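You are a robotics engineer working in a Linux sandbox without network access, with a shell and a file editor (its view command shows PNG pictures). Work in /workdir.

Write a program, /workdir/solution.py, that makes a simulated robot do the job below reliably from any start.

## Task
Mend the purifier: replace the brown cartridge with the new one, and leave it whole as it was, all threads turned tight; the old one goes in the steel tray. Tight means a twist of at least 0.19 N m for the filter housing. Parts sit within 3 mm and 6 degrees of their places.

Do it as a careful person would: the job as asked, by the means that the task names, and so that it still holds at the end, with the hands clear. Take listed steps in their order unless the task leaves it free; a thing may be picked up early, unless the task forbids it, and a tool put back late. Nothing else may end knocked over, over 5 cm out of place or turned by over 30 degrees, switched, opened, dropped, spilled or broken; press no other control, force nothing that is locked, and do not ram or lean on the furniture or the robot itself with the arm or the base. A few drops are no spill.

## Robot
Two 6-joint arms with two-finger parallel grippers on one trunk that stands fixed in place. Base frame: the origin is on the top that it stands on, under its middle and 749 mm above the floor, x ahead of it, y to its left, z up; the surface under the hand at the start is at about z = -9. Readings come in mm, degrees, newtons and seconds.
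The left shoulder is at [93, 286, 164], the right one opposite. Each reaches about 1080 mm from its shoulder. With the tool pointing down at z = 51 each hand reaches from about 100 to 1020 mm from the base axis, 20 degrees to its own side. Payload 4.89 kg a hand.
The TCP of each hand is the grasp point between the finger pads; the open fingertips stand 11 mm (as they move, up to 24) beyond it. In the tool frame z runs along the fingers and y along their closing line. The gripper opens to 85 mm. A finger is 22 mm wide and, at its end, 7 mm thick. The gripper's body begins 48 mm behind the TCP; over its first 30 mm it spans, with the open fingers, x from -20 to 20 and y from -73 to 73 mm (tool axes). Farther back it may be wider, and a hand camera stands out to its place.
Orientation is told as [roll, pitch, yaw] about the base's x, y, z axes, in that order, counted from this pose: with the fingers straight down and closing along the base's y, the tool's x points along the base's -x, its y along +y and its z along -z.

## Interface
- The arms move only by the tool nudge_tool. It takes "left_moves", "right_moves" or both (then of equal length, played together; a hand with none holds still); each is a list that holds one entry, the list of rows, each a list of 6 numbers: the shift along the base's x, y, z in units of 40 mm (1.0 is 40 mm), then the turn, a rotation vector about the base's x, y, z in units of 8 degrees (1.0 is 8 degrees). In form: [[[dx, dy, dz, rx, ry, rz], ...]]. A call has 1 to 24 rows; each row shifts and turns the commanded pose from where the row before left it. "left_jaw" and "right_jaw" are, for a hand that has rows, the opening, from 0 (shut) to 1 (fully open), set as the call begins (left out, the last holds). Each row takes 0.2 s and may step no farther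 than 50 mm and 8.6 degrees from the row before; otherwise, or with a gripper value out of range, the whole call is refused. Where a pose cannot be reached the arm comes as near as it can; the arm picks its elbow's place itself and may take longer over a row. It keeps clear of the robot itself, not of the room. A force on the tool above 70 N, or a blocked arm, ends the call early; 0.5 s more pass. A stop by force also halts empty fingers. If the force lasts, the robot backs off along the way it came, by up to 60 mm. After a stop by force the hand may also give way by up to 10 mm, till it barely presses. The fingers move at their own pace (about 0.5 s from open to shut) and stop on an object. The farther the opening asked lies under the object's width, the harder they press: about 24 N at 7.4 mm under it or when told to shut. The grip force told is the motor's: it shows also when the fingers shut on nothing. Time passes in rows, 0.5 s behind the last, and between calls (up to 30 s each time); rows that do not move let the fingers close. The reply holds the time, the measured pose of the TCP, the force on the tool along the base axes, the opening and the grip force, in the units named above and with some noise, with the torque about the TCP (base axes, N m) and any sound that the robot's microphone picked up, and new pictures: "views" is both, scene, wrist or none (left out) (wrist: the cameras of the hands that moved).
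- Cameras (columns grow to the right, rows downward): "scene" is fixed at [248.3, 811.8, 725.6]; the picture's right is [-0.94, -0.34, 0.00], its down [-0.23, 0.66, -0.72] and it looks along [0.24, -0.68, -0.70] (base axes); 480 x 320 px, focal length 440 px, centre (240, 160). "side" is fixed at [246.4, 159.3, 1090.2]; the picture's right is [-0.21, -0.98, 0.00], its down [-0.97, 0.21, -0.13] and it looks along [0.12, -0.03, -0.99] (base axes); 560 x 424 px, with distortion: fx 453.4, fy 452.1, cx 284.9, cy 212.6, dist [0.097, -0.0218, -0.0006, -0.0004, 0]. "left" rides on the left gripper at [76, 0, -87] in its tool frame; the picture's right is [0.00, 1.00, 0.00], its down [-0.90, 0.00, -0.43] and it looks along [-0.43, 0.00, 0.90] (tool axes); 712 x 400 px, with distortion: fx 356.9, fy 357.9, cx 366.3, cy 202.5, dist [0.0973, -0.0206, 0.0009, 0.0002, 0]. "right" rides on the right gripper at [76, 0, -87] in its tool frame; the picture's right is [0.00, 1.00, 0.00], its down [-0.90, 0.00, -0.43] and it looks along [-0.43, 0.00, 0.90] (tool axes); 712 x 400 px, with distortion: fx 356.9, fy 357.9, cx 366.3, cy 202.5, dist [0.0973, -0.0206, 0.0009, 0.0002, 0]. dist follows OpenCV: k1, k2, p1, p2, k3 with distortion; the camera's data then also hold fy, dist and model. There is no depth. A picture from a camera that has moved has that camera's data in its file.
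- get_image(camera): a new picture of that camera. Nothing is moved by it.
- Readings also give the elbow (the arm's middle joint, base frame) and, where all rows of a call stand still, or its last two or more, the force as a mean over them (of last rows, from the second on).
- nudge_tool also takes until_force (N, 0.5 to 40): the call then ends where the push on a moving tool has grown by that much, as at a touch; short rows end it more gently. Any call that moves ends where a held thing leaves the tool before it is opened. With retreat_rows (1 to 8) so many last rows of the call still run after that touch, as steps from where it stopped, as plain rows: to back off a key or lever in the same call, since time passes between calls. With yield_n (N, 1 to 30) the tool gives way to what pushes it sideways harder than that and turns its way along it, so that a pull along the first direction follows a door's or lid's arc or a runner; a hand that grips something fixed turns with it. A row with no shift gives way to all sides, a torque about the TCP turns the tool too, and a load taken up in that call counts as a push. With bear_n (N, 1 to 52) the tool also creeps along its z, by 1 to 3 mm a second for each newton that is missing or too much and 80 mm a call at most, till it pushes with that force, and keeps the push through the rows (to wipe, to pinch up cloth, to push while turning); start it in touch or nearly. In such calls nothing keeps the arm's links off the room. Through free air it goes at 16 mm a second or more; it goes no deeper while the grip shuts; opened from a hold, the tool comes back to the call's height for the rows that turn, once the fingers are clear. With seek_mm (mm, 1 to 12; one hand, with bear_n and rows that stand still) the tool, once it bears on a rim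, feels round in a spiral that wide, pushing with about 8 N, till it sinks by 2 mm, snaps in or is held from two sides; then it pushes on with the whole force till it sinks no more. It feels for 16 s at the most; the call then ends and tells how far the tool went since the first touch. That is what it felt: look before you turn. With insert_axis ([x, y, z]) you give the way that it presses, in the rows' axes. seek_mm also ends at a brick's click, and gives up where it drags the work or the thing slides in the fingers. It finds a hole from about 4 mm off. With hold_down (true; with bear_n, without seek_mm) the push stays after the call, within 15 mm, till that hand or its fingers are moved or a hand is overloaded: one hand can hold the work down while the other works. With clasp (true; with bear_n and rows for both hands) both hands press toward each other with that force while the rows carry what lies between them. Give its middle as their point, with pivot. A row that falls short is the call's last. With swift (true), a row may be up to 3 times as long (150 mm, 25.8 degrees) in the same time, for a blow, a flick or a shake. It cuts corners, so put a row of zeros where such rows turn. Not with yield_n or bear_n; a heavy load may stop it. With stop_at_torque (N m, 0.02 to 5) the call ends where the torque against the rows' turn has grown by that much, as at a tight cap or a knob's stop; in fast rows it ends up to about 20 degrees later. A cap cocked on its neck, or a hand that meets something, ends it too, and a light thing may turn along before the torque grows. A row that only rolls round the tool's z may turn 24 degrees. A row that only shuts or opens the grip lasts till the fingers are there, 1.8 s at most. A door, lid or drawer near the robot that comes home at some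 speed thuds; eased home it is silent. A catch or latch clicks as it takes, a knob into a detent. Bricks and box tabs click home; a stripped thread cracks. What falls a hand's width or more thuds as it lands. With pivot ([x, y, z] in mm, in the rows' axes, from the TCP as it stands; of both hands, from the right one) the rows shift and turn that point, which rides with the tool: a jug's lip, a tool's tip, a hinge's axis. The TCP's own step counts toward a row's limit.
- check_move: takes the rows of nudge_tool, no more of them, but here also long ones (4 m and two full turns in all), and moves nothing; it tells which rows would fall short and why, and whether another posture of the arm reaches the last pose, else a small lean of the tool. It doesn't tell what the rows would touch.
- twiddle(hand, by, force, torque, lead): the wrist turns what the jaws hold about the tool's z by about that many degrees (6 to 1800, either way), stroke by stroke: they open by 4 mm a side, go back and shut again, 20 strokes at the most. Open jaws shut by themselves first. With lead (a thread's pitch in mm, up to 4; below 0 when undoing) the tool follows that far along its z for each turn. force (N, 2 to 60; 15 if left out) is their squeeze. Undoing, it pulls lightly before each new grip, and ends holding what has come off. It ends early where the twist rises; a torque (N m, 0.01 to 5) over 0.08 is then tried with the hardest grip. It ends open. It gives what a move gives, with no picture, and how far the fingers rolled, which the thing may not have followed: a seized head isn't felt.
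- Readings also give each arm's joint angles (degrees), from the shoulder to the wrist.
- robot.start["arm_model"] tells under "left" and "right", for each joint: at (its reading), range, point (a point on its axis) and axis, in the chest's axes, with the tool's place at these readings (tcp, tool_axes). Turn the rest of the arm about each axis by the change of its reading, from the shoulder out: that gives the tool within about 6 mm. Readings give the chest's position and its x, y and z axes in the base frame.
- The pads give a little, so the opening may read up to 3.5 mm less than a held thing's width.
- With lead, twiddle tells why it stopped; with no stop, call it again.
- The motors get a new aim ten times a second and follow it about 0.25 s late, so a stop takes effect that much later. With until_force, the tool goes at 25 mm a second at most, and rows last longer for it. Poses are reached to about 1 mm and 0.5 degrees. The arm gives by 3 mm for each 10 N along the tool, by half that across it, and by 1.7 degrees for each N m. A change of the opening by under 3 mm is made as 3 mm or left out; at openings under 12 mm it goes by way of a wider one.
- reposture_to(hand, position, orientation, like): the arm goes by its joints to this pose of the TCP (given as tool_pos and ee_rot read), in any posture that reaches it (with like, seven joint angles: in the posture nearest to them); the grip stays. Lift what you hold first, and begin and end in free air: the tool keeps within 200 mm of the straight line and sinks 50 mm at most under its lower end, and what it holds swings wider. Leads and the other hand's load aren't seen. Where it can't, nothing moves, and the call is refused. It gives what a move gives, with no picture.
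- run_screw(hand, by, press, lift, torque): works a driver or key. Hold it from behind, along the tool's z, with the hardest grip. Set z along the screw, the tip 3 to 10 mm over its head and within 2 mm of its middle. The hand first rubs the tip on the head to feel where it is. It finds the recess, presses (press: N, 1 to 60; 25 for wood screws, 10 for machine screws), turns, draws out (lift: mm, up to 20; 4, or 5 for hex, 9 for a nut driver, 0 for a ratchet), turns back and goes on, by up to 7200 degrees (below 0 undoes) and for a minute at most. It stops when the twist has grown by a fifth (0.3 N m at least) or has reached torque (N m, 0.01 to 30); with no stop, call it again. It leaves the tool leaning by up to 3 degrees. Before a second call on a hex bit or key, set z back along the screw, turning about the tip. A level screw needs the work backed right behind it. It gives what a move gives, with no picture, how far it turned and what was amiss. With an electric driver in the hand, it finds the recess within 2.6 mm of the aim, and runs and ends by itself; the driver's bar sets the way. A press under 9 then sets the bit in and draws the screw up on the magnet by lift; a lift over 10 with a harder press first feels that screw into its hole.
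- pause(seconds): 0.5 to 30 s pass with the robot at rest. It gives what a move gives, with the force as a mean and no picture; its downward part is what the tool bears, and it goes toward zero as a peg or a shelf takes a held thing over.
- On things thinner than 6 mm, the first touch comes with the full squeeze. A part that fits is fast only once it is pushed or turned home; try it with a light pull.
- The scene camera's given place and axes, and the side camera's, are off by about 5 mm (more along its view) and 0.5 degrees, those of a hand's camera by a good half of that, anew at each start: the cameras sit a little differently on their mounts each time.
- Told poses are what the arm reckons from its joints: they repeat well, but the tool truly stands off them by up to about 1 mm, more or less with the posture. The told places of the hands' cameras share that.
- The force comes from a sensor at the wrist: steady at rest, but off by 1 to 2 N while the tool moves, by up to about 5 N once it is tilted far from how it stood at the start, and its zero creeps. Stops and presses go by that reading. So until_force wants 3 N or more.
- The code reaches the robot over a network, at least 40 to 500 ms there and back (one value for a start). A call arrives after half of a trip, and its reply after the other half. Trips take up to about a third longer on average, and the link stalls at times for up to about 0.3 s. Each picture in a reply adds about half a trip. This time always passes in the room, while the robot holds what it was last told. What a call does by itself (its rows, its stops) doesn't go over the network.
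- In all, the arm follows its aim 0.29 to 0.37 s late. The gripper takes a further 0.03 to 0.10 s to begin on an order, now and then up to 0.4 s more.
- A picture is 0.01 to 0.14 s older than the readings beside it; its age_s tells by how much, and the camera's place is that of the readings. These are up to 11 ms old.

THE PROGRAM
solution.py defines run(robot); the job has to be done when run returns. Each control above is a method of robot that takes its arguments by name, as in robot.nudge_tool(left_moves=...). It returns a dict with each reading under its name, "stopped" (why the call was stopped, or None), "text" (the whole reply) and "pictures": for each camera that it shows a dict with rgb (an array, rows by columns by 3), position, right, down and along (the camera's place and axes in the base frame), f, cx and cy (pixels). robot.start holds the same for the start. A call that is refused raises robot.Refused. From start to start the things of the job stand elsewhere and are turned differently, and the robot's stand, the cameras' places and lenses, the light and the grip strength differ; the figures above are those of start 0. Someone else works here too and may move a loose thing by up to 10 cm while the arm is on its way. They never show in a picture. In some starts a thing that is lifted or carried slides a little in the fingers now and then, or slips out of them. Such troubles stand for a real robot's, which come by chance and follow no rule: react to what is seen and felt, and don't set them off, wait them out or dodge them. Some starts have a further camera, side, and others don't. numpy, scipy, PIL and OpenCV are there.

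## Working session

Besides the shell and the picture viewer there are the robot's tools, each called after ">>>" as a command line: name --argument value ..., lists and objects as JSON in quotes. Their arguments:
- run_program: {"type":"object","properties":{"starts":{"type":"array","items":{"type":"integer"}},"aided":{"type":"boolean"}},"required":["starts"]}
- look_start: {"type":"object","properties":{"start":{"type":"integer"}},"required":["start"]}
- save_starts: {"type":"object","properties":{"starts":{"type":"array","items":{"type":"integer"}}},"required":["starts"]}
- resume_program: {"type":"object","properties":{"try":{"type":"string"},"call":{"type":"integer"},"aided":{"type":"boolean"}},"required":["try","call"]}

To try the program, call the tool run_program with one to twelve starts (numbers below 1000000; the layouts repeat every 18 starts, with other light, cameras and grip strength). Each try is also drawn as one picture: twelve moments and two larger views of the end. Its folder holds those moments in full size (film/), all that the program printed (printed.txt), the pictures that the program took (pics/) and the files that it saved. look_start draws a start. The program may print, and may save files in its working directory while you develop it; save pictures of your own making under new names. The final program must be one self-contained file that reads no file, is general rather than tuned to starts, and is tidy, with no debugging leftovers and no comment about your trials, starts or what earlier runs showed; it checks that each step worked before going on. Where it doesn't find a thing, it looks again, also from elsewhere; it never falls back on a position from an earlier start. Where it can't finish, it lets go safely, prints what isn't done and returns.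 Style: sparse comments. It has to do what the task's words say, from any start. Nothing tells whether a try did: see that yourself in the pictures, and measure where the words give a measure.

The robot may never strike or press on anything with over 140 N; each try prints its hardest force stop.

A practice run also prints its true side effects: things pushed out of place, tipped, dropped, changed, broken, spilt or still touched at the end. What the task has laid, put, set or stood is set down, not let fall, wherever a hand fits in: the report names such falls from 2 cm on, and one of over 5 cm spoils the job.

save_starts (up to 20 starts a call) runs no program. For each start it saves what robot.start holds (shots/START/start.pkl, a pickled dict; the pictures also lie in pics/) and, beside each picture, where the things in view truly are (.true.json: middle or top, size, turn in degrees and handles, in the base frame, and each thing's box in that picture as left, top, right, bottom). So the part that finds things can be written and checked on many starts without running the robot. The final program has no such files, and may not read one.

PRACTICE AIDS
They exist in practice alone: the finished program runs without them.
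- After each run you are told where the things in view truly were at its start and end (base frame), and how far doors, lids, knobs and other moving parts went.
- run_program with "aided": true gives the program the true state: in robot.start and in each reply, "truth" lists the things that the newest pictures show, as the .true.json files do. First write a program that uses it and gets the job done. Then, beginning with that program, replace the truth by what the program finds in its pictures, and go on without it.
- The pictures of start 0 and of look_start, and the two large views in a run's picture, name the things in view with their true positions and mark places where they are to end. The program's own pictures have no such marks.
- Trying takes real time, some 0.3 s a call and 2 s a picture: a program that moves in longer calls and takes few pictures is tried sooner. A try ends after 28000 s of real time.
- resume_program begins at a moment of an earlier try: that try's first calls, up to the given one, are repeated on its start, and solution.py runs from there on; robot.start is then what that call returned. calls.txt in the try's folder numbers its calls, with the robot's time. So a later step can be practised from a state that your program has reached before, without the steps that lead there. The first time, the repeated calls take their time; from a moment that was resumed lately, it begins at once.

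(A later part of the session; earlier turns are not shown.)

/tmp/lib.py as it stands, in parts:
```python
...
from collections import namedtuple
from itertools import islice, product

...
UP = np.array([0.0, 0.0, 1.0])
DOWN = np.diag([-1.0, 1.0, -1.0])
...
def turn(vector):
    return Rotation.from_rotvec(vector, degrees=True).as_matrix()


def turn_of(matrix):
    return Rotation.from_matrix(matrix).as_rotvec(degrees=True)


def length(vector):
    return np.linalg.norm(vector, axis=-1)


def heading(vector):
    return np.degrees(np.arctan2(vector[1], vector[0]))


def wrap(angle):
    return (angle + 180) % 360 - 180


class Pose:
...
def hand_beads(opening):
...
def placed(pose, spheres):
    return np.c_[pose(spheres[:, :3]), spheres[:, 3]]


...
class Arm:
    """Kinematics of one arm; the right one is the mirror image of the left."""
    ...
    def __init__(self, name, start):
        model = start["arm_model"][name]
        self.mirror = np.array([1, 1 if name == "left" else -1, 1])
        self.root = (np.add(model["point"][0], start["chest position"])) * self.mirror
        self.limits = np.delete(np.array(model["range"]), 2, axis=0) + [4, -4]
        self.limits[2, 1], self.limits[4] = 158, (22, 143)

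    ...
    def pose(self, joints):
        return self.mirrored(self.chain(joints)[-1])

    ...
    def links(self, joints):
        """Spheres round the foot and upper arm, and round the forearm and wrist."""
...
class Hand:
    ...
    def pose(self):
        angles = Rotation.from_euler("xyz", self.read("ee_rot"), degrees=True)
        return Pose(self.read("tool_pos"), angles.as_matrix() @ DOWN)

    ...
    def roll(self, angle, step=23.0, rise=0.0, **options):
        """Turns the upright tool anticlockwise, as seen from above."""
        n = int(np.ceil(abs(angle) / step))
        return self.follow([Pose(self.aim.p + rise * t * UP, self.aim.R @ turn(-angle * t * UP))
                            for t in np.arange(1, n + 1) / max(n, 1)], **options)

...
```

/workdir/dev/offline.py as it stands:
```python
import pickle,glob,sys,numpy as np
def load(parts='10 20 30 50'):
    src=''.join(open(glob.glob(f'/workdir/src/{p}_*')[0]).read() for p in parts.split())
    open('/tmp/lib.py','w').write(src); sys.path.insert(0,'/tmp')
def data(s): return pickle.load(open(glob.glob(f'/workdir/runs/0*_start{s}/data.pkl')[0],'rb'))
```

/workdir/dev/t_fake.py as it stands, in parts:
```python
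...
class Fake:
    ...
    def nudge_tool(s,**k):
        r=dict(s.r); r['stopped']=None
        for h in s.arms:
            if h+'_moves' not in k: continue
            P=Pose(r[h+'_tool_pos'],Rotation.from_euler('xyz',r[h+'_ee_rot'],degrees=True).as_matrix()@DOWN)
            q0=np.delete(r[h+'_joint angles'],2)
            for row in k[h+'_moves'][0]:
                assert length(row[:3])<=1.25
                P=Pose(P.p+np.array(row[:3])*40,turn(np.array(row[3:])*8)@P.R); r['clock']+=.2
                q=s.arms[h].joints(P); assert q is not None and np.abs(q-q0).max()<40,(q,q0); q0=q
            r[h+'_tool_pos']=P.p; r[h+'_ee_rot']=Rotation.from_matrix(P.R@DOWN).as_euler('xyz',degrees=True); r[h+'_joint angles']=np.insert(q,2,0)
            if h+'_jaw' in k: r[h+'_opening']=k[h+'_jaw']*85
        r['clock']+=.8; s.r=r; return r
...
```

View /tmp/m.png

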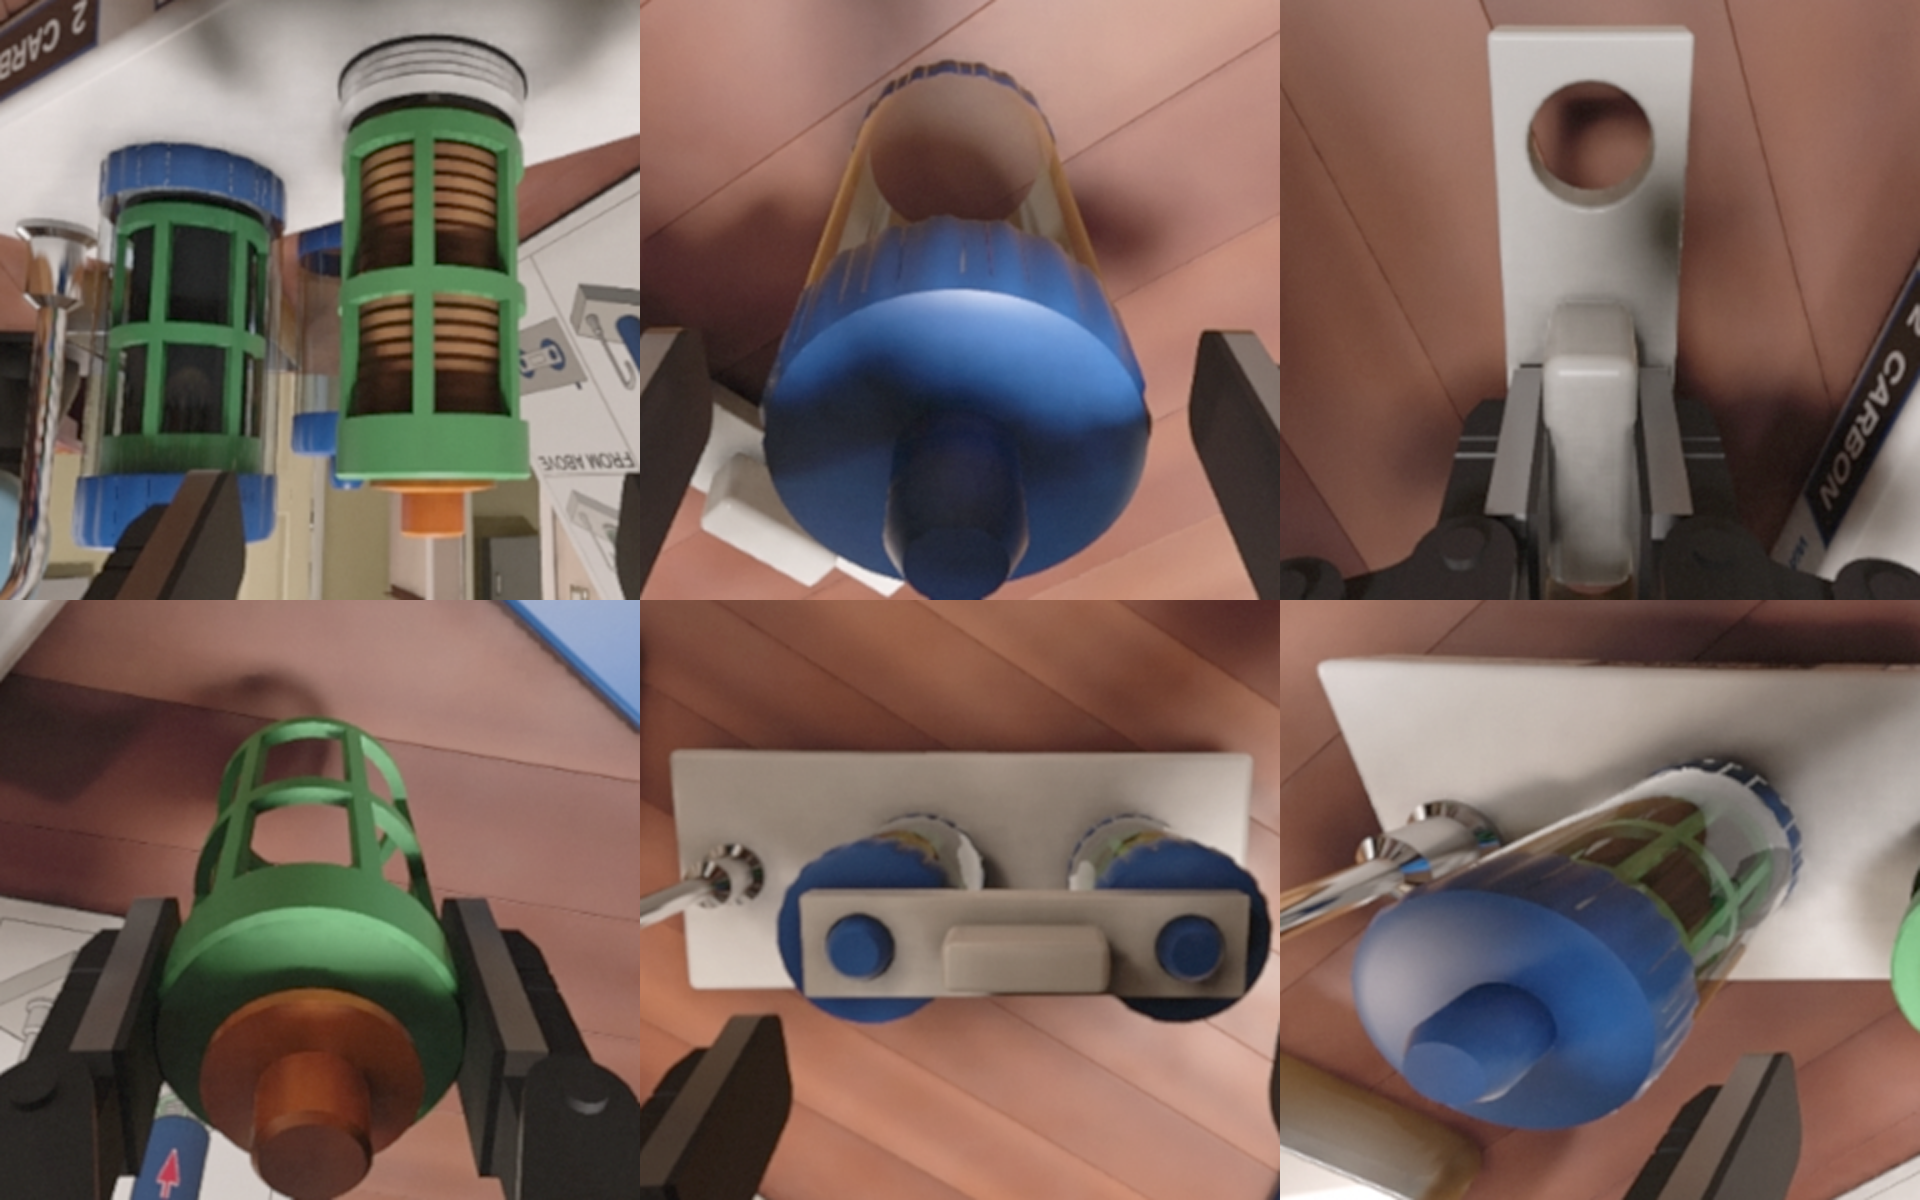

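```bash
cd /workdir && cat > src/20_things.py <<'E'


# ---------------------------------------------------------------- the things

def circle(n):
    angle = (np.arange(n) + 0.5) * 2 * np.pi / n
    return np.c_[np.cos(angle), np.sin(angle), np.zeros(n)]


FACES = np.r_[circle(16) @ turn([0, 0, 11.25]), [UP, -UP]]


class Part:
    """An upright prism with rounded corners; a single half width makes it a cylinder.

    Its edges are those that show in a picture: the low rim, the high rim and the sides.
    """

    def __init__(self, half, low, high, edges="", colour=None, corner=None, at=(0, 0), solid=True):
        self.edges, self.colour, self.solid = edges, colour, solid
        self.half = np.r_[np.broadcast_to(half, 2), (high - low) / 2]
        self.corner = self.half[0] if corner is None else corner
        self.centre = np.r_[at, (high + low) / 2]
        self.rim = np.sign(circle(96)) * (self.half - self.corner) + self.corner * circle(96) + np.r_[at, 0]
        self.corners = np.r_[self.rim + low * UP, self.rim + high * UP]

        closed = np.r_[self.rim, self.rim[:1]]
        way = np.r_[0, np.cumsum(length(np.diff(closed, axis=0)))]
        spacing = max(2.5, way[-1] / 110)
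        ring = np.transpose([np.interp(np.arange(0, way[-1] - 1, spacing), way, axis) for axis in closed.T])
        along = np.roll(ring, -1, axis=0) - np.roll(ring, 1, axis=0)
        self.rims = [np.c_[ring + z * UP, along] for key, z in (("l", low), ("h", high)) if key in edges]
        self.heights = np.arange(low + spacing / 2, high, spacing)[:, None] * UP
        face = (ring[::2] - self.centre) * [0.75, 0.75, 0] + np.r_[at, 0]
        self.skin = np.vstack([face + low * UP, face + high * UP] + [ring[::4] + z for z in self.heights[1::4]])

    def marks(self, eye):
        """Points on its edges as seen from the eye, each with the edge's direction."""
        if "s" not in self.edges or np.all(np.abs(eye - self.centre)[:2] < self.half[:2]):
            return self.rims
        bearing = wrap(heading((self.rim - eye).T) - heading(self.centre - eye))
        return self.rims + [np.c_[self.rim[i] + self.heights, self.heights * 0 + UP]
                            for i in (bearing.argmin(), bearing.argmax())]


SPAN = 95.0
SOCKET_Z, HOUSING_Z, CAGE_Z, STOPPER_Z, BAR_Z = 43.4, 31.7, 48.3, 129.4, 148.0
CARTRIDGE_HEIGHT, CAGE_HEIGHT, CAP_HEIGHT = 83.0, 81.0, 114.0


def housing_parts(x=0.0, z=0.0):
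    return [Part(27.6, z, z + 11, "ls", at=(x, 0)),
            Part(27, z + 11, z + 94, "s", at=(x, 0), solid=False),
            Part(27.6, z + 94, z + CAP_HEIGHT, "lhs", "blue", at=(x, 0)),
            Part(10, z + CAP_HEIGHT, z + 130, "s", at=(x, 0)),
            Part(7.5, z + 130, z + 133, "h", at=(x, 0))]


def cartridge_parts(colour):
    return [Part(19, 0, CARTRIDGE_HEIGHT, "lhs", colour), Part(7, 0, CARTRIDGE_HEIGHT, "lh")]


SHAPES = {
    "purifier": [Part((130, 55), 0, 30, "h", "white", corner=3, at=(75, 0)),
                 Part(24, 30, SOCKET_Z, "l"),
                 Part((12, 42), 30, 186, corner=12, at=(178, -28), solid=False),
                 Part(23, SOCKET_Z, STOPPER_Z, at=(SPAN, 0)), *housing_parts(SPAN, HOUSING_Z)],
    "housing": housing_parts(),
    "bar": [Part((64, 15), 0, 8, "lh", "white", corner=0.5), Part((22, 7), 8, 32, "h", corner=3),
            Part(11, 0, 8, "lh", at=(SPAN / 2, 0)), Part(11, 0, 8, "lh", at=(-SPAN / 2, 0))],
    "cage": [Part(23, 0, 5, "l", solid=False), Part(22.5, 5, 34, solid=False),
             Part(23, 34, 68, "l", solid=False), Part(23, 68, CAGE_HEIGHT, "lhs", "green")],
    "stopper": [Part(15, 0, 3, "lh", "orange"), Part(7.5, 3, 13, "hs", "orange")],
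    "old": cartridge_parts("brown"),
    "new": cartridge_parts("white"),
    "stand": [Part(45, 0, 12, "lh", "blue", corner=3), Part(6, 12, 26)],
    "tray": [Part((75, 65), 0, 40, "h", corner=14, solid=False), Part((65, 55), 0, 4, "", "white", corner=10)],
    "leaflet": [Part((210, 148), -3, 0, "h", "white", corner=0.5, at=(0, 148))],
    "fingers": [Part((11, 3.7), -22, 11, "hs", corner=0.3, at=(0, y)) for y in (-46.2, 46.2)],
}


class Thing:
    def __init__(self, name, pose):
        self.name, self.pose, self.parts = name, pose, SHAPES[name]
        corners = np.vstack([part.corners[::12] for part in self.parts])
        self.middle = (corners.min(axis=0) + corners.max(axis=0)) / 2
        self.radius = length(corners - self.middle).max()
        self.beads = np.r_[np.c_[corners, np.full(len(corners), 2.0)],
                           [np.r_[part.centre, part.half.min()] for part in self.parts]]
        self.hulls = np.array([(part.corners @ FACES.T).max(axis=0) - 0.7 for part in self.parts if part.solid])

    @property
    def centre(self):
        return self.pose(self.middle)

    def marks(self, eye):
        eye = self.pose.inverse()(eye)
        marks = np.vstack([edge for part in self.parts for edge in part.marks(eye)])
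        return np.c_[self.pose(marks[:, :3]), marks[:, 3:] @ self.pose.R.T]

    def hides(self, points, eye):
        inverse = self.pose.inverse()
        start = inverse(points) @ FACES.T
        slope = (inverse(eye) @ FACES.T - start + 1e-9)[:, None]
        cut = (self.hulls - start[:, None]) / slope
        return np.any(np.where(slope < 0, cut, 0).max(axis=2) < np.where(slope > 0, cut, 1).min(axis=2), axis=1)


class Obstacles:
    def __init__(self, things):
        pairs = [(thing.pose, part) for thing in things for part in thing.parts]
        self.centre = np.array([pose(part.centre) for pose, part in pairs]).reshape(-1, 1, 3)
        self.axes = np.array([pose.R for pose, _ in pairs]).reshape(-1, 3, 3)
        self.half = np.array([part.half for _, part in pairs]).reshape(-1, 1, 3)
        self.corner = np.array([part.corner for _, part in pairs]).reshape(-1, 1)

    def gaps(self, spheres):
        d = np.abs((spheres[:, :3] - self.centre) @ self.axes) - self.half
        flat = length(np.maximum(d[..., :2] + self.corner[..., None], 0)) - self.corner
        distance = np.hypot(np.maximum(flat, 0), np.maximum(d[..., 2], 0))
        return distance.min(axis=0, initial=1e3) - spheres[:, 3]
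E
cat > src/40_vision.py <<'E'


# ---------------------------------------------------------------- pictures

BINS = 8


def ramp(value, zero, one):
    return np.clip((value - zero) / (one - zero), 0, 1)


def sample(image, pixels):
    return cv2.remap(image, pixels.astype(np.float32), None, cv2.INTER_LINEAR, borderMode=cv2.BORDER_REPLICATE)


def passes(points, eye, spheres):
    """Which sight lines pass through which spheres."""
    sight, centres = points - eye, spheres[:, :3] - eye
    reach = length(sight)[:, None]
    along = sight @ centres.T / reach
    nearest = np.clip(along, 0, reach)
    return length(centres) ** 2 - 2 * along * nearest + nearest ** 2 < spheres[:, 3] ** 2


class View:
    def __init__(self, picture, mount, robot):
        axes = Rotation.from_matrix(np.c_[picture["right"], picture["down"], picture["along"]])
        self.camera = Pose(picture["position"], axes.as_matrix()) * mount
        self.focal = np.array([picture["f"], picture.get("fy", picture["f"])])
        self.middle = np.array([picture["cx"], picture["cy"]])
        self.lens = picture.get("dist", np.zeros(5))
        self.robot = robot[length(robot[:, :3] - self.camera.p) > robot[:, 3] + 15]
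        self.rgb = cv2.GaussianBlur(np.asarray(picture["rgb"], np.float32), (0, 0), 0.8)
        self.size = np.array(self.rgb.shape[1::-1])

        tones = self.rgb @ np.array([[1 / 3, 1, -0.6], [1 / 3, 0, 1.2], [1 / 3, -1, -0.6]], np.float32)
        dx, dy = (cv2.Scharr(tones, -1, *order, scale=1 / 32) for order in ((1, 0), (0, 1)))
        self.tensor = np.dstack([(dx * dx).sum(2), (dx * dy).sum(2), (dy * dy).sum(2)])
        grain = np.sqrt(np.percentile(self.tensor[::3, ::3, 0] + self.tensor[::3, ::3, 2], 30))
        self.floor = np.float32(0.7 * grain) + 0.01 * cv2.blur(tones[..., 0], (9, 9))

    def project(self, points):
        local = self.camera.inverse()(points)
        x, y = np.clip(local[..., :2] / np.maximum(local[..., 2:], 1e-3), -1.4, 1.4).T
        k1, k2, p1, p2, k3 = self.lens
        r2 = x * x + y * y
        radial = 1 + r2 * (k1 + r2 * (k2 + r2 * k3)) + 2 * (p1 * y + p2 * x)
        return np.array([x * radial + p2 * r2, y * radial + p1 * r2]).T * self.focal + self.middle

    def inside(self, pixels):
        return np.all((pixels > 3) & (pixels < self.size - 4), axis=-1)

    def shows(self, points, things):
        eye = self.camera.p
        shown = self.inside(self.project(points))
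        shown[shown] = ~passes(points[shown], eye, self.robot).any(axis=1)
        for thing in things:
            near = shown & passes(points, eye, np.r_[thing.centre, thing.radius][None])[:, 0]
            if near.any():
                shown[near] = ~thing.hides(points[near], eye)
        return shown

    def outline(self, group, others, stride=1):
        """The edge points of a group that should show, their pixels and their normals there."""
        marks = np.vstack([thing.marks(self.camera.p) for thing in group])[::stride]
        marks = marks[self.shows(marks[:, :3], group + others)]
        pixels = self.project(marks[:, :3])
        along = self.project(marks[:, :3] + 0.1 * marks[:, 3:]) - pixels
        return marks[:, :3], pixels, along[:, ::-1] * [1, -1] / (length(along)[:, None] + 1e-9)

    @staticmethod
    def across(tensor, c, s):
        """How much more the picture changes in the direction (c, s) than square to it."""
        xx, xy, yy = np.moveaxis(tensor, -1, 0)
        power = np.abs(xx * c * c + 2 * xy * c * s + yy * s * s)
        return np.sqrt(power) - 0.8 * np.sqrt(np.abs(xx + yy - power))

    def edges(self, pixels, normals, reach):
        """How far along each normal the nearest clear edge lies, and how clear it is."""
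        steps, rows = np.arange(-reach - 1.0, reach + 2), np.arange(len(pixels))
        tensor = sample(self.tensor, pixels[:, None] + steps[:, None] * normals[:, None])
        contrast = self.across(tensor, normals[:, :1], normals[:, 1:]) / sample(self.floor, pixels[:, None])
        before, here, after = contrast[:, :-2], contrast[:, 1:-1], contrast[:, 2:]
        peaks = np.maximum(here, 0) * (here > before) * (here >= after)
        best = rows, np.argmax(peaks / (peaks + 4) * np.exp(-0.7 * (steps[1:-1] / reach) ** 2), axis=1)
        bend = np.maximum(2 * here - before - after, 1e-6)[best]
        offset = steps[1:-1][best[1]] + np.clip((after - before)[best] / (2 * bend), -0.5, 0.5)
        return offset, ramp(peaks[best], 0.7, 2.0)

    @cached_property
    def edge_maps(self):
        tensor = self.tensor / self.floor[..., None] ** 2
        angles = np.arange(BINS, dtype=np.float32) * np.float32(np.pi / BINS)
        maps = (ramp(self.across(tensor, np.cos(a), np.sin(a)), 1.0, 3.5) for a in angles)
        return np.array([cv2.blur(cv2.dilate((255 * m).astype(np.uint8), None), (3, 3)) for m in maps])

    @cached_property
    def colours(self):
        r, g, b = np.moveaxis(np.log(cv2.blur(self.rgb, (3, 3)) + 6), 2, 0)
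        warmth = r - b
        wood = np.percentile(warmth[::4, ::4], 70)
        return {"blue": ramp(warmth, 0.05, -0.15),
                "green": ramp(g - np.maximum(r, b), 0.03, 0.15),
                "orange": ramp(warmth, 0.3, 0.6) * ramp(r - g, 0.1, 0.25),
                "brown": ramp(warmth, 0.2, 0.45) * ramp(r - g, 0.0, 0.1),
                "white": ramp(warmth, max(wood, 0.25), max(wood, 0.25) - 0.16) * ramp(warmth, -0.25, -0.1)}


def agreement(views, group, others):
    """From 0 to 1, how well the views bear out the edges and colours of a group where it stands."""
    hits, tints = [np.zeros(8)], [np.full(1, 0.5)]
    for view in views:
        points, pixels, normals = view.outline(group, others)
        if len(points):
            offset, clear = view.edges(pixels, normals, 3)
            tolerance = 1.0 + 0.3 * view.focal[0] / length(points - view.camera.p)
            hits.append(clear * (np.abs(offset) < tolerance))
        for colour, pixels in patches(view, group, others):
            tints.append(view.colours[colour][pixels[:, 1], pixels[:, 0]])
    return np.concatenate(hits).mean() * ramp(np.concatenate(tints).mean(), -0.2, 0.6)


def patches(view, group, others):
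    for thing in group:
        for part in thing.parts:
            if part.colour:
                skin = thing.pose(part.skin)
                yield part.colour, np.rint(view.project(skin[view.shows(skin, group + others)])).astype(int)


def fit(views, group, others, spread, frame=None, reaches=(5, 3, 2, 2)):
    """Moves a group as one till its edges lie on those in the views.

    The spread tells how far it is likely to be off, along and about the axes of the frame.
    """
    frame = frame or Pose(group[0].centre)
    prior, total = np.diag(1.0 / np.square(spread)), np.zeros(6)
    for reach in reaches:
        rows = [np.zeros((0, 8))]
        for view in views:
            points, pixels, normals = view.outline(group, others)
            if len(points):
                moves = [*frame.R.T, *(np.cross(np.radians(axis), points - frame.p) for axis in frame.R.T)]
                slopes = [((view.project(points + 0.1 * m) - pixels) * normals).sum(axis=1) * 10 for m in moves]
                rows.append(np.transpose([*slopes, *view.edges(pixels, normals, reach)]))
        rows = np.vstack(rows)
        slopes, offset, clear, step = rows[:, :6], rows[:, 6], rows[:, 7], np.zeros(6)
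        for scale in (1.0, 0.6, 0.4, 0.3):
            weighted = slopes.T * clear / (1 + ((offset - slopes @ step) / (scale * reach)) ** 2) ** 2 / 4
            step = np.linalg.solve(weighted @ slopes + prior, weighted @ offset - prior @ total)
        total += step
        for thing in group:
            thing.pose = frame * Pose(step[:3], turn(step[3:])) * frame.inverse() * thing.pose


def slide(views, group, others, reach, step):
    """The level shift at which the outline of a group matches best, and a rough score for it."""
    ticks = np.arange(-(reach // step), reach // step + 1) * step
    shifts = np.array(list(product(ticks, ticks, [0.0])))
    sums = np.zeros((4, len(shifts))) + [[0], [4], [0], [1]]
    for view in views:
        points, pixels, normals = view.outline(group, others, 2)
        if len(points) < 6:
            continue
        middle = points.mean(axis=0)
        moved = (view.project(middle + shifts) - view.project(middle))[:, None]
        bins = np.rint(heading(normals.T) * BINS / 180).astype(int) % BINS
        u, v = np.clip(np.rint(pixels + moved).astype(int), 0, view.size - 1).transpose(2, 0, 1)
        sums[0] += view.edge_maps[bins, v, u].sum(axis=1) / 255
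        sums[1] += len(points)
        for colour, patch in patches(view, group, others):
            u, v = np.clip(patch[::2] + moved.astype(int), 0, view.size - 1).transpose(2, 0, 1)
            sums[2] += view.colours[colour][v, u].sum(axis=1)
            sums[3] += u.shape[1]
    scores = sums[0] / sums[1] * (0.2 + 0.8 * sums[2] / sums[3])
    return scores.max(), shifts[scores.argmax()]
E
sed -i 's/^from itertools import/from functools import cached_property\nfrom itertools import/' src/10_geometry.py
cat > dev/vis.py <<'E'
from offline import *; load('10 20 30 40 50')
from lib import *
import json
np.set_printoptions(precision=2,suppress=True,linewidth=220)
NOB=np.zeros((0,4))
CAM=Pose((76,0,-87),np.c_[[0,1,0],[-0.9031,0,-0.4293],[-0.4293,0,0.9031]])
def tcp(rep,h): return Pose(rep[h+'_tool_pos'],Rotation.from_euler('xyz',rep[h+'_ee_rot'],degrees=True).as_matrix()@DOWN)
def body(d,rep):
    return np.vstack([b for h in ('left','right') for b in (*Arm(h,d['start']).links(np.delete(rep[h+'_joint angles'],2)),placed(tcp(rep,h),hand_beads(rep[h+'_opening'])))])
def picture(f):
    j=json.load(open(f.replace('.png','')+'.json')); j['rgb']=cv2.imread(f.replace('.png','')+'.png')[...,::-1]; return j
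def draw(view,group,others=[],zoom=2,size=None,label='',gamma=.7):
    pts,px,n=view.outline(group,others)
    im=(255*(np.clip(view.rgb[...,::-1],0,255)/255)**gamma).astype(np.uint8)
    if len(px)==0: px=view.middle[None]; n=np.array([[1.,0]])
    c=(px.min(0)+px.max(0))/2
    if size: zoom=min(size[0]/(np.ptp(px[:,0])+24),size[1]/(np.ptp(px[:,1])+24),6)
    else: size=tuple((view.size*zoom).astype(int)); c=view.size/2
    M=np.array([[zoom,0,size[0]/2-zoom*c[0]],[0,zoom,size[1]/2-zoom*c[1]]])
    im=cv2.warpAffine(im,M,size,flags=cv2.INTER_CUBIC)
    off,cl=view.edges(px,n,3)
    for p,o,w in zip(px@M[:,:2].T+M[:,2],off,cl):
        cv2.circle(im,tuple((p*16).astype(int)),20,(0,255,0) if w>.5 and abs(o)<1 else (0,255,255) if w>.5 else (0,0,255),-1,cv2.LINE_AA,4)
    cv2.putText(im,label,(3,14),0,.45,(255,255,0),1,cv2.LINE_AA)
    return im
def show(ims,c,f='/tmp/m.png'):
    ims=ims+[ims[0]*0]*(-len(ims)%c)
    cv2.imwrite(f,np.vstack([np.hstack(ims[i:i+c]) for i in range(0,len(ims),c)]))
def mount_of(pics):
    vs=[]
    for p in pics:
        v=View(p,Pose(),NOB); v.camera=Pose(CAM.p,Rotation.from_matrix(CAM.R).as_matrix()); vs.append(v)
    F=Thing('fingers',Pose()); C=vs[0].camera
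    F.pose+=slide(vs,[F],[],6,.5)[1]
    fit(vs,[F],[],(3,3,3,.05,.05,.2),C,(10,7,5,3,2,2))
    return C.inverse()*F.pose.inverse()*C,vs,F
E
cat > dev/t_f.py <<'E'
from vis import *
ims=[];M=[];rel=[]
for s in range(18,36):
    d=data(s)
    for v in d['views']:
        p=v['pic']; r=tcp(v['reply'],v['hand']).inverse()*Pose(p['position'],np.c_[p['right'],p['down'],p['along']]); rel.append(np.r_[r.p,turn_of(r.R@CAM.R.T),p['f'],p['cx']])
    for h in ('left','right'):
        m,vs,F=mount_of([v['pic'] for v in d['views'] if v['hand']==h][:3])
        M.append(np.r_[m.p,turn_of(m.R)]); print(s,h,M[-1],round(agreement(vs,[F],[]),2))
        if h=='left' and s<22: ims.append(draw(vs[0],[F],size=(1400,400)))
print(np.mean(M,0),np.std(M,0)); print(np.mean(rel,0),np.std(rel,0))
show(ims,1)
E
cd dev && time python3 t_f.py
```

```text
18 left [-0.58  0.79 -0.43  0.    0.    0.08] 0.72
18 right [-1.1  -2.19 -3.08 -0.    0.    0.04] 0.74
19 left [ 2.15  0.99  2.06  0.    0.   -0.01] 0.73
19 right [ 3.61 -0.21 -1.55 -0.   -0.   -0.03] 0.5
20 left [ 0.47 -3.96 -5.88 -0.    0.    0.01] 0.71
20 right [ 3.29 -0.49  0.64  0.   -0.   -0.02] 0.75
21 left [-0.16 -1.47 -2.65 -0.   -0.   -0.07] 0.75
21 right [-3.65 -1.4   1.64  0.   -0.   -0.06] 0.71
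22 left [-3.02 -2.71 -1.01 -0.    0.   -0.01] 0.44
22 right [ 1.12 -2.62  2.8   0.   -0.    0.  ] 0.74
23 left [-0.79  0.14  0.33  0.    0.    0.04] 0.74
23 right [-0.23 -3.84  0.77 -0.    0.    0.03] 0.52
24 left [-1.17 -1.29 -2.39 -0.    0.    0.05] 0.74
24 right [-2.49  3.21 -0.85 -0.    0.    0.01] 0.72
25 left [ 0.53  1.31  0.38 -0.   -0.   -0.  ] 0.52
25 right [-0.79 -1.45 -3.87 -0.    0.    0.03] 0.73
26 left [ 1.35 -0.1  -7.13 -0.   -0.   -0.03] 0.74
26 right [-0.22 -3.58  0.45  0.    0.    0.04] 0.73
27 left [ 1.17  0.13 -1.32  0.    0.    0.06] 0.76
27 right [ 0.24 -2.64  3.34  0.   -0.   -0.07] 0.71
28 left [-1.61  0.   -4.01 -0.    0.    0.  ] 0.72
28 right [-1.87 -1.89 -0.22  0.    0.    0.07] 0.73
29 left [ 0.37 -0.75 -3.99 -0.    0.    0.02] 0.74
29 right [ 0.75 -4.7   1.88  0.   -0.01 -0.14] 0.75
30 left [ 0.99 -2.26  0.86  0.    0.    0.03] 0.51
30 right [ 0.42 -0.58  2.3   0.   -0.   -0.05] 0.74
31 left [-0.91 -0.4   0.5   0.    0.    0.03] 0.75
31 right [ 0.39  1.68 -3.41 -0.   -0.   -0.03] 0.72
32 left [ 2.26 -1.4  -5.92 -0.   -0.   -0.08] 0.75
32 right [ 2.37 -1.1  -2.33 -0.   -0.   -0.04] 0.71
33 left [-4.5  -0.44  4.17  0.    0.   -0.02] 0.51
33 right [-2.16  1.54  1.55  0.    0.    0.08] 0.73
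34 left [ 0.98 -3.61 -0.85 -0.   -0.   -0.03] 0.74
34 right [ 0.35 -0.02 -0.44 -0.    0.    0.03] 0.74
35 left [-0.45 -1.4  -4.49 -0.   -0.   -0.09] 0.74
35 right [ 1.68 -4.06  1.29  0.    0.    0.03] 0.5
[-0.03 -1.13 -0.86 -0.    0.   -0.  ] [1.79 1.8  2.72 0.   0.   0.05]
[ 76.4   -0.45 -87.09  -0.01  -0.06  -0.01 356.9  366.3 ] [0.29 0.33 0.54 0.09 0.08 0.06 0.   0.  ]
real	0m3.229s
user	0m3.337s
sys	0m0.092s
```

View /tmp/m.png

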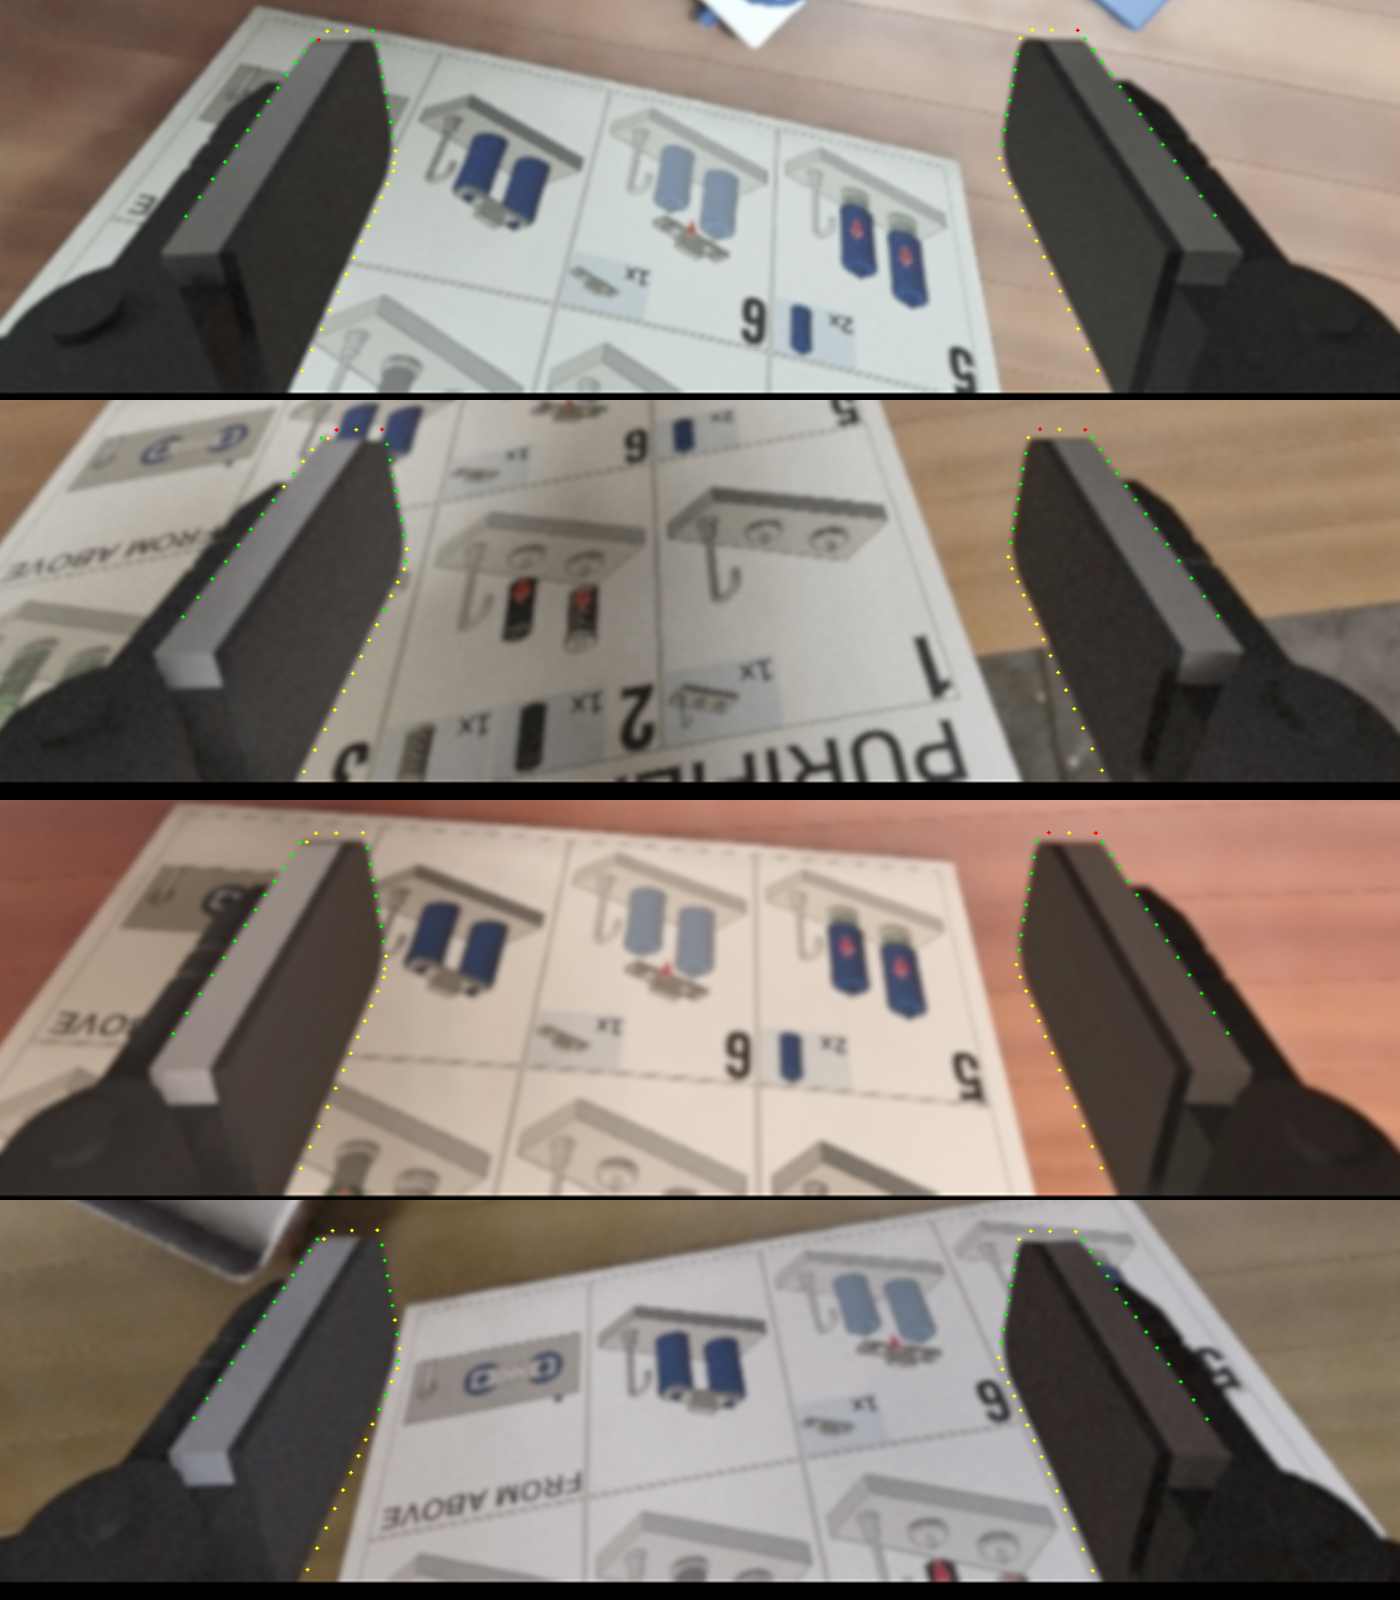

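```bash
cd /workdir/dev && cat >> vis.py <<'E'
def bundle(cases,reach=3,sig=2.0,tie={}):
    "cases: (views, group, others, spread, frame); prints the radial / vertical change wanted for every edge"
    import scipy.sparse as sp, scipy.sparse.linalg as sl
    cols={}; R=[];C=[];V=[];b=[];w=[];pri={};keys=[]
    def col(k,s): pri[k]=s; return cols.setdefault(k,len(cols))
    for ci,(views,group,others,spread,frame) in enumerate(cases):
        frame=frame or Pose(group[0].centre)
        for view in views:
            for th in group:
                eye=th.pose.inverse()(view.camera.p)
                for pi,part in enumerate(th.parts):
                    for kind,m in zip([k for k in 'lh' if k in part.edges]+['s','s'],part.marks(eye)):
                        P=th.pose(m[:,:3]); ok=view.shows(P,group+others)
                        if not ok.any(): continue
                        m=m[ok];P=P[ok]; px=view.project(P); t=view.project(P+.1*m[:,3:]@th.pose.R.T)-px; n=t[:,::-1]*[1,-1]/length(t)[:,None]
                        off,cl=view.edges(px,n,reach); d=lambda mv:((view.project(P+.1*mv)-px)*n).sum(1)*10
                        rel=(m[:,:3]-part.centre)*[1,1,0]; core=np.clip(rel,-(part.half-part.corner),part.half-part.corner)*[1,1,0]; out=rel-core; out/=length(out)[:,None]+1e-9
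                        name=tie.get((th.name,pi),(th.name,pi))
                        ent=[]
                        if part.corner==part.half[0]: ent.append((col((*name,'r'),sig),d(out@th.pose.R.T)))
                        else: ent+=[(col((*name,a),sig),d((out*e)@th.pose.R.T)) for a,e in zip('xy',np.eye(3))]
                        if abs(part.centre[:2]).max()>0 and th.name in('fingers','bar'): ent.append((col((*name,'at'),sig),d(th.pose.R@np.sign(part.centre*[1,1,0]))))
                        if th.name=='purifier' and pi==0: ent+=[(col((*name,'at'+a),sig),d(th.pose.R@e)) for a,e in zip('xy',np.eye(3))]
                        if kind!='s': ent.append((col((*name,kind),sig),d(th.pose.R[:,2])))
                        for k,mv in enumerate([*frame.R.T,*(np.cross(np.radians(a),P-frame.p) for a in frame.R.T)]): ent.append((col((ci,k),spread[k]),d(mv)))
                        i=np.arange(len(off))+len(b); b+=list(off); w+=list(cl); keys+=[(*name,kind)]*len(off)
                        for c,v in ent: R.append(i);C.append(i*0+c);V.append(v)
    A=sp.csr_matrix((np.concatenate(V),(np.concatenate(R),np.concatenate(C)))); b=np.array(b); w=np.array(w); x=np.zeros(A.shape[1]); P=sp.diags([1/pri[k]**2 for k in cols])
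    for s in (3,2,1.5,1,.8,.8):
        W=sp.diags(w/(1+((b-A@x)/s)**2)**2/4); x=sl.spsolve((A.T@W@A+P).tocsc(),A.T@W@b)
    r=b-A@x; out={}
    for k,c in cols.items():
        if isinstance(k[0],str): out.setdefault(k[:2],[]).append('%s %+.2f'%(k[2],x[c]))
    ka=np.array([str(k) for k in keys])
    for k in sorted(out):
        print(k,' '.join(out[k]),' | hits',' '.join('%s %.2f(%d)'%(e,(w*(abs(r)<1))[ka==str((*k,e))].mean(),(ka==str((*k,e))).sum()) for e in 'lhs' if (ka==str((*k,e))).any()))
E
cat > t_f2.py <<'E'
from vis import *
rel=[]
for s in range(18):
    st=pickle.load(open(f'/workdir/shots/{s}/start.pkl','rb'))
    for h in ('left','right'):
        p=st['pictures'][h]; r=tcp(st,h).inverse()*Pose(p['position'],np.c_[p['right'],p['down'],p['along']]); rel.append(np.r_[r.p,turn_of(r.R@CAM.R.T),p['f'],p['cx'],st[h+'_opening']])
print(np.mean(rel,0),np.std(rel,0))
SHAPES['fingers']=[Part((10,3.6),-26,10.5,"hs",corner=0.3,at=(0,y)) for y in (-46.1,46.1)]
cases=[];M=[]
for s in range(18,36):
    d=data(s)
    for h in ('left','right'):
        m,vs,F=mount_of([v['pic'] for v in d['views'] if v['hand']==h][:3]); M.append(np.r_[m.p,agreement(vs,[F],[])])
        cases.append((vs,[F],[],(2,2,2,.2,.2,.2),vs[0].camera))
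print(np.mean(M,0),np.std(M,0),np.min(M,0))
bundle(cases,tie={('fingers',1):('fingers',0)})
E
python3 t_f2.py
```

```text
[ 76.59  -0.26 -86.68  -0.03  -0.05  -0.   356.9  366.3   85.19] [0.32 0.34 0.71 0.07 0.05 0.05 0.   0.   0.07]
[ 0.02 -0.09 -0.56  0.52] [1.94 2.03 2.72 0.06] [-5.99 -6.01 -7.1   0.28]
('fingers', 0) x +0.96 y +0.03 at -0.40 h -0.98  | hits h 0.54(2160) s 0.82(5124)
```

```bash
cd /workdir/dev && cat > t_f3.py <<'E'
from vis import *
for s in (18,20,23):
    d=data(s)
    for v in d['views']:
        p=v['pic']; T=tcp(v['reply'],v['hand']); r=T.inverse()*Pose(p['position'],np.c_[p['right'],p['down'],p['along']]); print(s,v['hand'][0],r.p,turn_of(r.R@CAM.R.T),T.R@(r.p-CAM.p),v['reply'][v['hand']+'_tool_pos'],v['reply'][v['hand']+'_ee_rot'])
for s in range(6):
    st=pickle.load(open(f'/workdir/shots/{s}/start.pkl','rb'))
    for h in ('left','right'):
        p=st['pictures'][h]; r=tcp(st,h).inverse()*Pose(p['position'],np.c_[p['right'],p['down'],p['along']]); print(s,h,r.p,turn_of(r.R@CAM.R.T))
E
python3 t_f3.py
```

```text
18 r [ 76.33   0.32 -86.24] [0.15 0.24 0.02] [-0.56  0.33 -0.6 ] [379.8, -300.2, 400.3] [0.1, 19.8, 0.1]
18 l [ 75.72   0.   -87.55] [0.17 0.16 0.03] [0.45 0.   0.43] [379.7, 130.1, 400.0] [0.0, 19.9, 0.0]
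18 l [ 75.91  -0.91 -87.56] [-0.16  0.15  0.06] [ 0.32 -0.91  0.48] [399.6, 400.1, 399.3] [-0.4, 25.1, 0.0]
18 l [ 76.24  -0.4  -87.  ] [ 0.1  -0.03  0.02] [-0.23 -0.4   0.08] [560.2, 400.3, 400.4] [0.2, 20.1, 0.0]
18 l [ 76.49  -0.48 -87.09] [ 0.12 -0.14  0.03] [-0.66 -0.02  0.22] [356.0, 131.7, 240.6] [0.1, 15.2, -45.0]
18 l [ 76.2   -0.45 -87.33] [-0.04 -0.16 -0.  ] [-0.09  0.48  0.34] [356.3, 131.8, 225.9] [-0.3, 0.2, -145.3]
18 l [ 76.32  -0.55 -87.24] [ 0.13 -0.03  0.13] [-0.53 -0.36  0.24] [356.7, 132.0, 225.6] [0.3, 0.2, -25.4]
18 l [ 76.82  -0.39 -87.17] [-0.12  0.    0.04] [ 0.45 -0.79  0.17] [356.4, 132.1, 225.7] [0.0, 0.1, 94.5]
18 l [ 76.35  -0.66 -87.26] [-0.01  0.02 -0.04] [-0.35 -0.66  0.27] [382.2, 400.2, 190.6] [-0.3, 0.1, 0.0]
18 l [ 76.25  -0.4  -87.37] [-0.14 -0.04  0.1 ] [ 0.4  -0.25  0.37] [382.2, 400.0, 190.1] [-0.2, 0.1, 90.0]
18 r [ 77.05  -0.07 -86.17] [ 0.   -0.05  0.05] [-1.05 -0.07 -0.83] [280.7, -192.4, 220.9] [-0.2, 0.1, -0.2]
20 r [ 76.64   0.05 -86.26] [0.05 0.05 0.05] [-0.85  0.05 -0.47] [380.1, -299.9, 400.0] [0.0, 19.9, 0.2]
20 l [ 76.16  -0.27 -87.29] [ 0.02  0.04 -0.05] [-0.05 -0.27  0.33] [379.5, 129.2, 400.3] [0.0, 19.9, -0.1]
20 l [ 76.49  -0.55 -87.14] [-0.1  -0.03  0.01] [-0.39 -0.55  0.33] [400.1, 400.1, 399.7] [-0.2, 25.0, 0.1]
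20 l [ 76.32  -0.53 -87.5 ] [ 0.03 -0.07  0.01] [-0.13 -0.52  0.58] [560.2, 400.1, 399.6] [-0.1, 20.1, -0.1]
20 l [ 76.2   -0.42 -87.38] [ 0.02 -0.03  0.04] [ 0.17 -0.4   0.42] [254.0, 137.6, 240.0] [0.2, 15.2, 35.1]
20 l [ 76.32  -0.46 -87.4 ] [ 0.03 -0.07  0.  ] [0.07 0.55 0.4 ] [254.5, 137.5, 225.1] [0.0, 0.3, -152.7]
20 l [ 76.26  -0.54 -87.23] [0.01 0.   0.01] [-0.51 -0.31  0.24] [254.4, 137.7, 224.6] [-0.1, 0.2, -32.6]
20 l [ 76.45  -0.44 -87.03] [-0.08 -0.08  0.04] [ 0.42 -0.46  0.04] [254.4, 137.7, 224.9] [0.1, 0.2, 87.6]
20 l [ 76.4   -0.92 -87.63] [-0.11 -0.1   0.02] [-0.41 -0.92  0.64] [371.3, 389.9, 189.6] [-0.1, 0.2, -0.2]
20 l [ 76.39  -0.47 -87.37] [-0.04 -0.1   0.04] [ 0.47 -0.4   0.37] [370.8, 389.4, 189.8] [0.0, -0.2, 89.8]
20 r [ 76.75  -0.02 -86.  ] [-0.04 -0.1   0.05] [-0.76 -0.02 -1.  ] [347.1, -153.3, 220.1] [-0.1, 0.3, -0.2]
23 r [ 76.26   0.2  -86.43] [ 0.09 -0.01 -0.16] [-0.44  0.2  -0.45] [379.3, -300.2, 400.1] [0.1, 20.0, 0.2]
23 l [ 76.61  -0.14 -87.34] [ 0.24  0.03 -0.07] [-0.45 -0.15  0.53] [380.5, 130.0, 400.1] [0.4, 19.9, 0.2]
23 l [ 76.06  -0.95 -87.35] [-0.14 -0.09 -0.11] [ 0.1  -0.95  0.35] [400.1, 400.0, 400.5] [-0.2, 24.8, 0.1]
23 l [ 76.83  -0.63 -87.74] [-0.   -0.13 -0.14] [-0.53 -0.62  0.98] [560.9, 400.2, 399.4] [-0.1, 20.1, -0.1]
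23 l [ 76.43  -0.08 -87.11] [ 0.   -0.16 -0.1 ] [-0.38 -0.09  0.22] [252.8, 109.3, 246.9] [0.1, 15.2, 1.2]
23 l [ 76.3   -0.69 -87.24] [ 0.01 -0.03 -0.11] [-0.    0.76  0.24] [253.5, 109.8, 232.2] [0.1, 0.2, -156.4]
23 l [ 76.35  -0.53 -87.34] [-0.08 -0.02 -0.12] [-0.6  -0.22  0.34] [253.4, 109.8, 231.7] [0.1, 0.2, -36.8]
23 l [ 76.23  -0.48 -87.1 ] [ 0.03 -0.13 -0.08] [ 0.45 -0.28  0.1 ] [253.4, 109.7, 231.9] [0.3, 0.0, 83.2]
23 l [ 76.3   -0.55 -87.7 ] [ 0.04 -0.04 -0.23] [-0.3  -0.55  0.7 ] [358.0, 315.3, 196.9] [0.1, 0.0, 0.0]
23 l [ 76.25  -0.56 -87.37] [ 0.06 -0.09 -0.13] [ 0.56 -0.25  0.37] [358.2, 315.2, 196.9] [0.2, 0.1, 90.1]
23 r [ 76.45   0.03 -86.13] [-0.1  -0.16 -0.15] [-0.45  0.03 -0.87] [215.8, -210.1, 227.1] [0.0, -0.1, -0.2]
0 left [ 76.3  -0.8 -87.3] [-0.04 -0.   -0.08]
0 right [ 77.     0.05 -86.3 ] [ 0.   -0.02 -0.09]
1 left [ 76.35  -0.48 -87.43] [ 0.01  0.02 -0.1 ]
1 right [ 76.85   0.05 -85.77] [ 0.02 -0.07 -0.03]
2 left [ 76.35  -0.99 -87.17] [-0.07 -0.12  0.02]
2 right [ 76.65  -0.17 -85.87] [-0.   -0.14  0.04]
3 left [ 76.2  -0.6 -87.5] [-0.04 -0.04 -0.02]
3 right [ 77.05   0.03 -86.17] [-0.06 -0.07  0.02]
4 left [ 76.25  -0.9  -87.33] [-0.05 -0.09 -0.09]
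4 right [ 76.75   0.17 -85.94] [-0.04 -0.06 -0.05]
5 left [ 76.1  -0.5 -87.5] [ 0.05 -0.03 -0.05]
5 right [ 76.7   0.  -86.1] [ 0.03  0.   -0.05]
```

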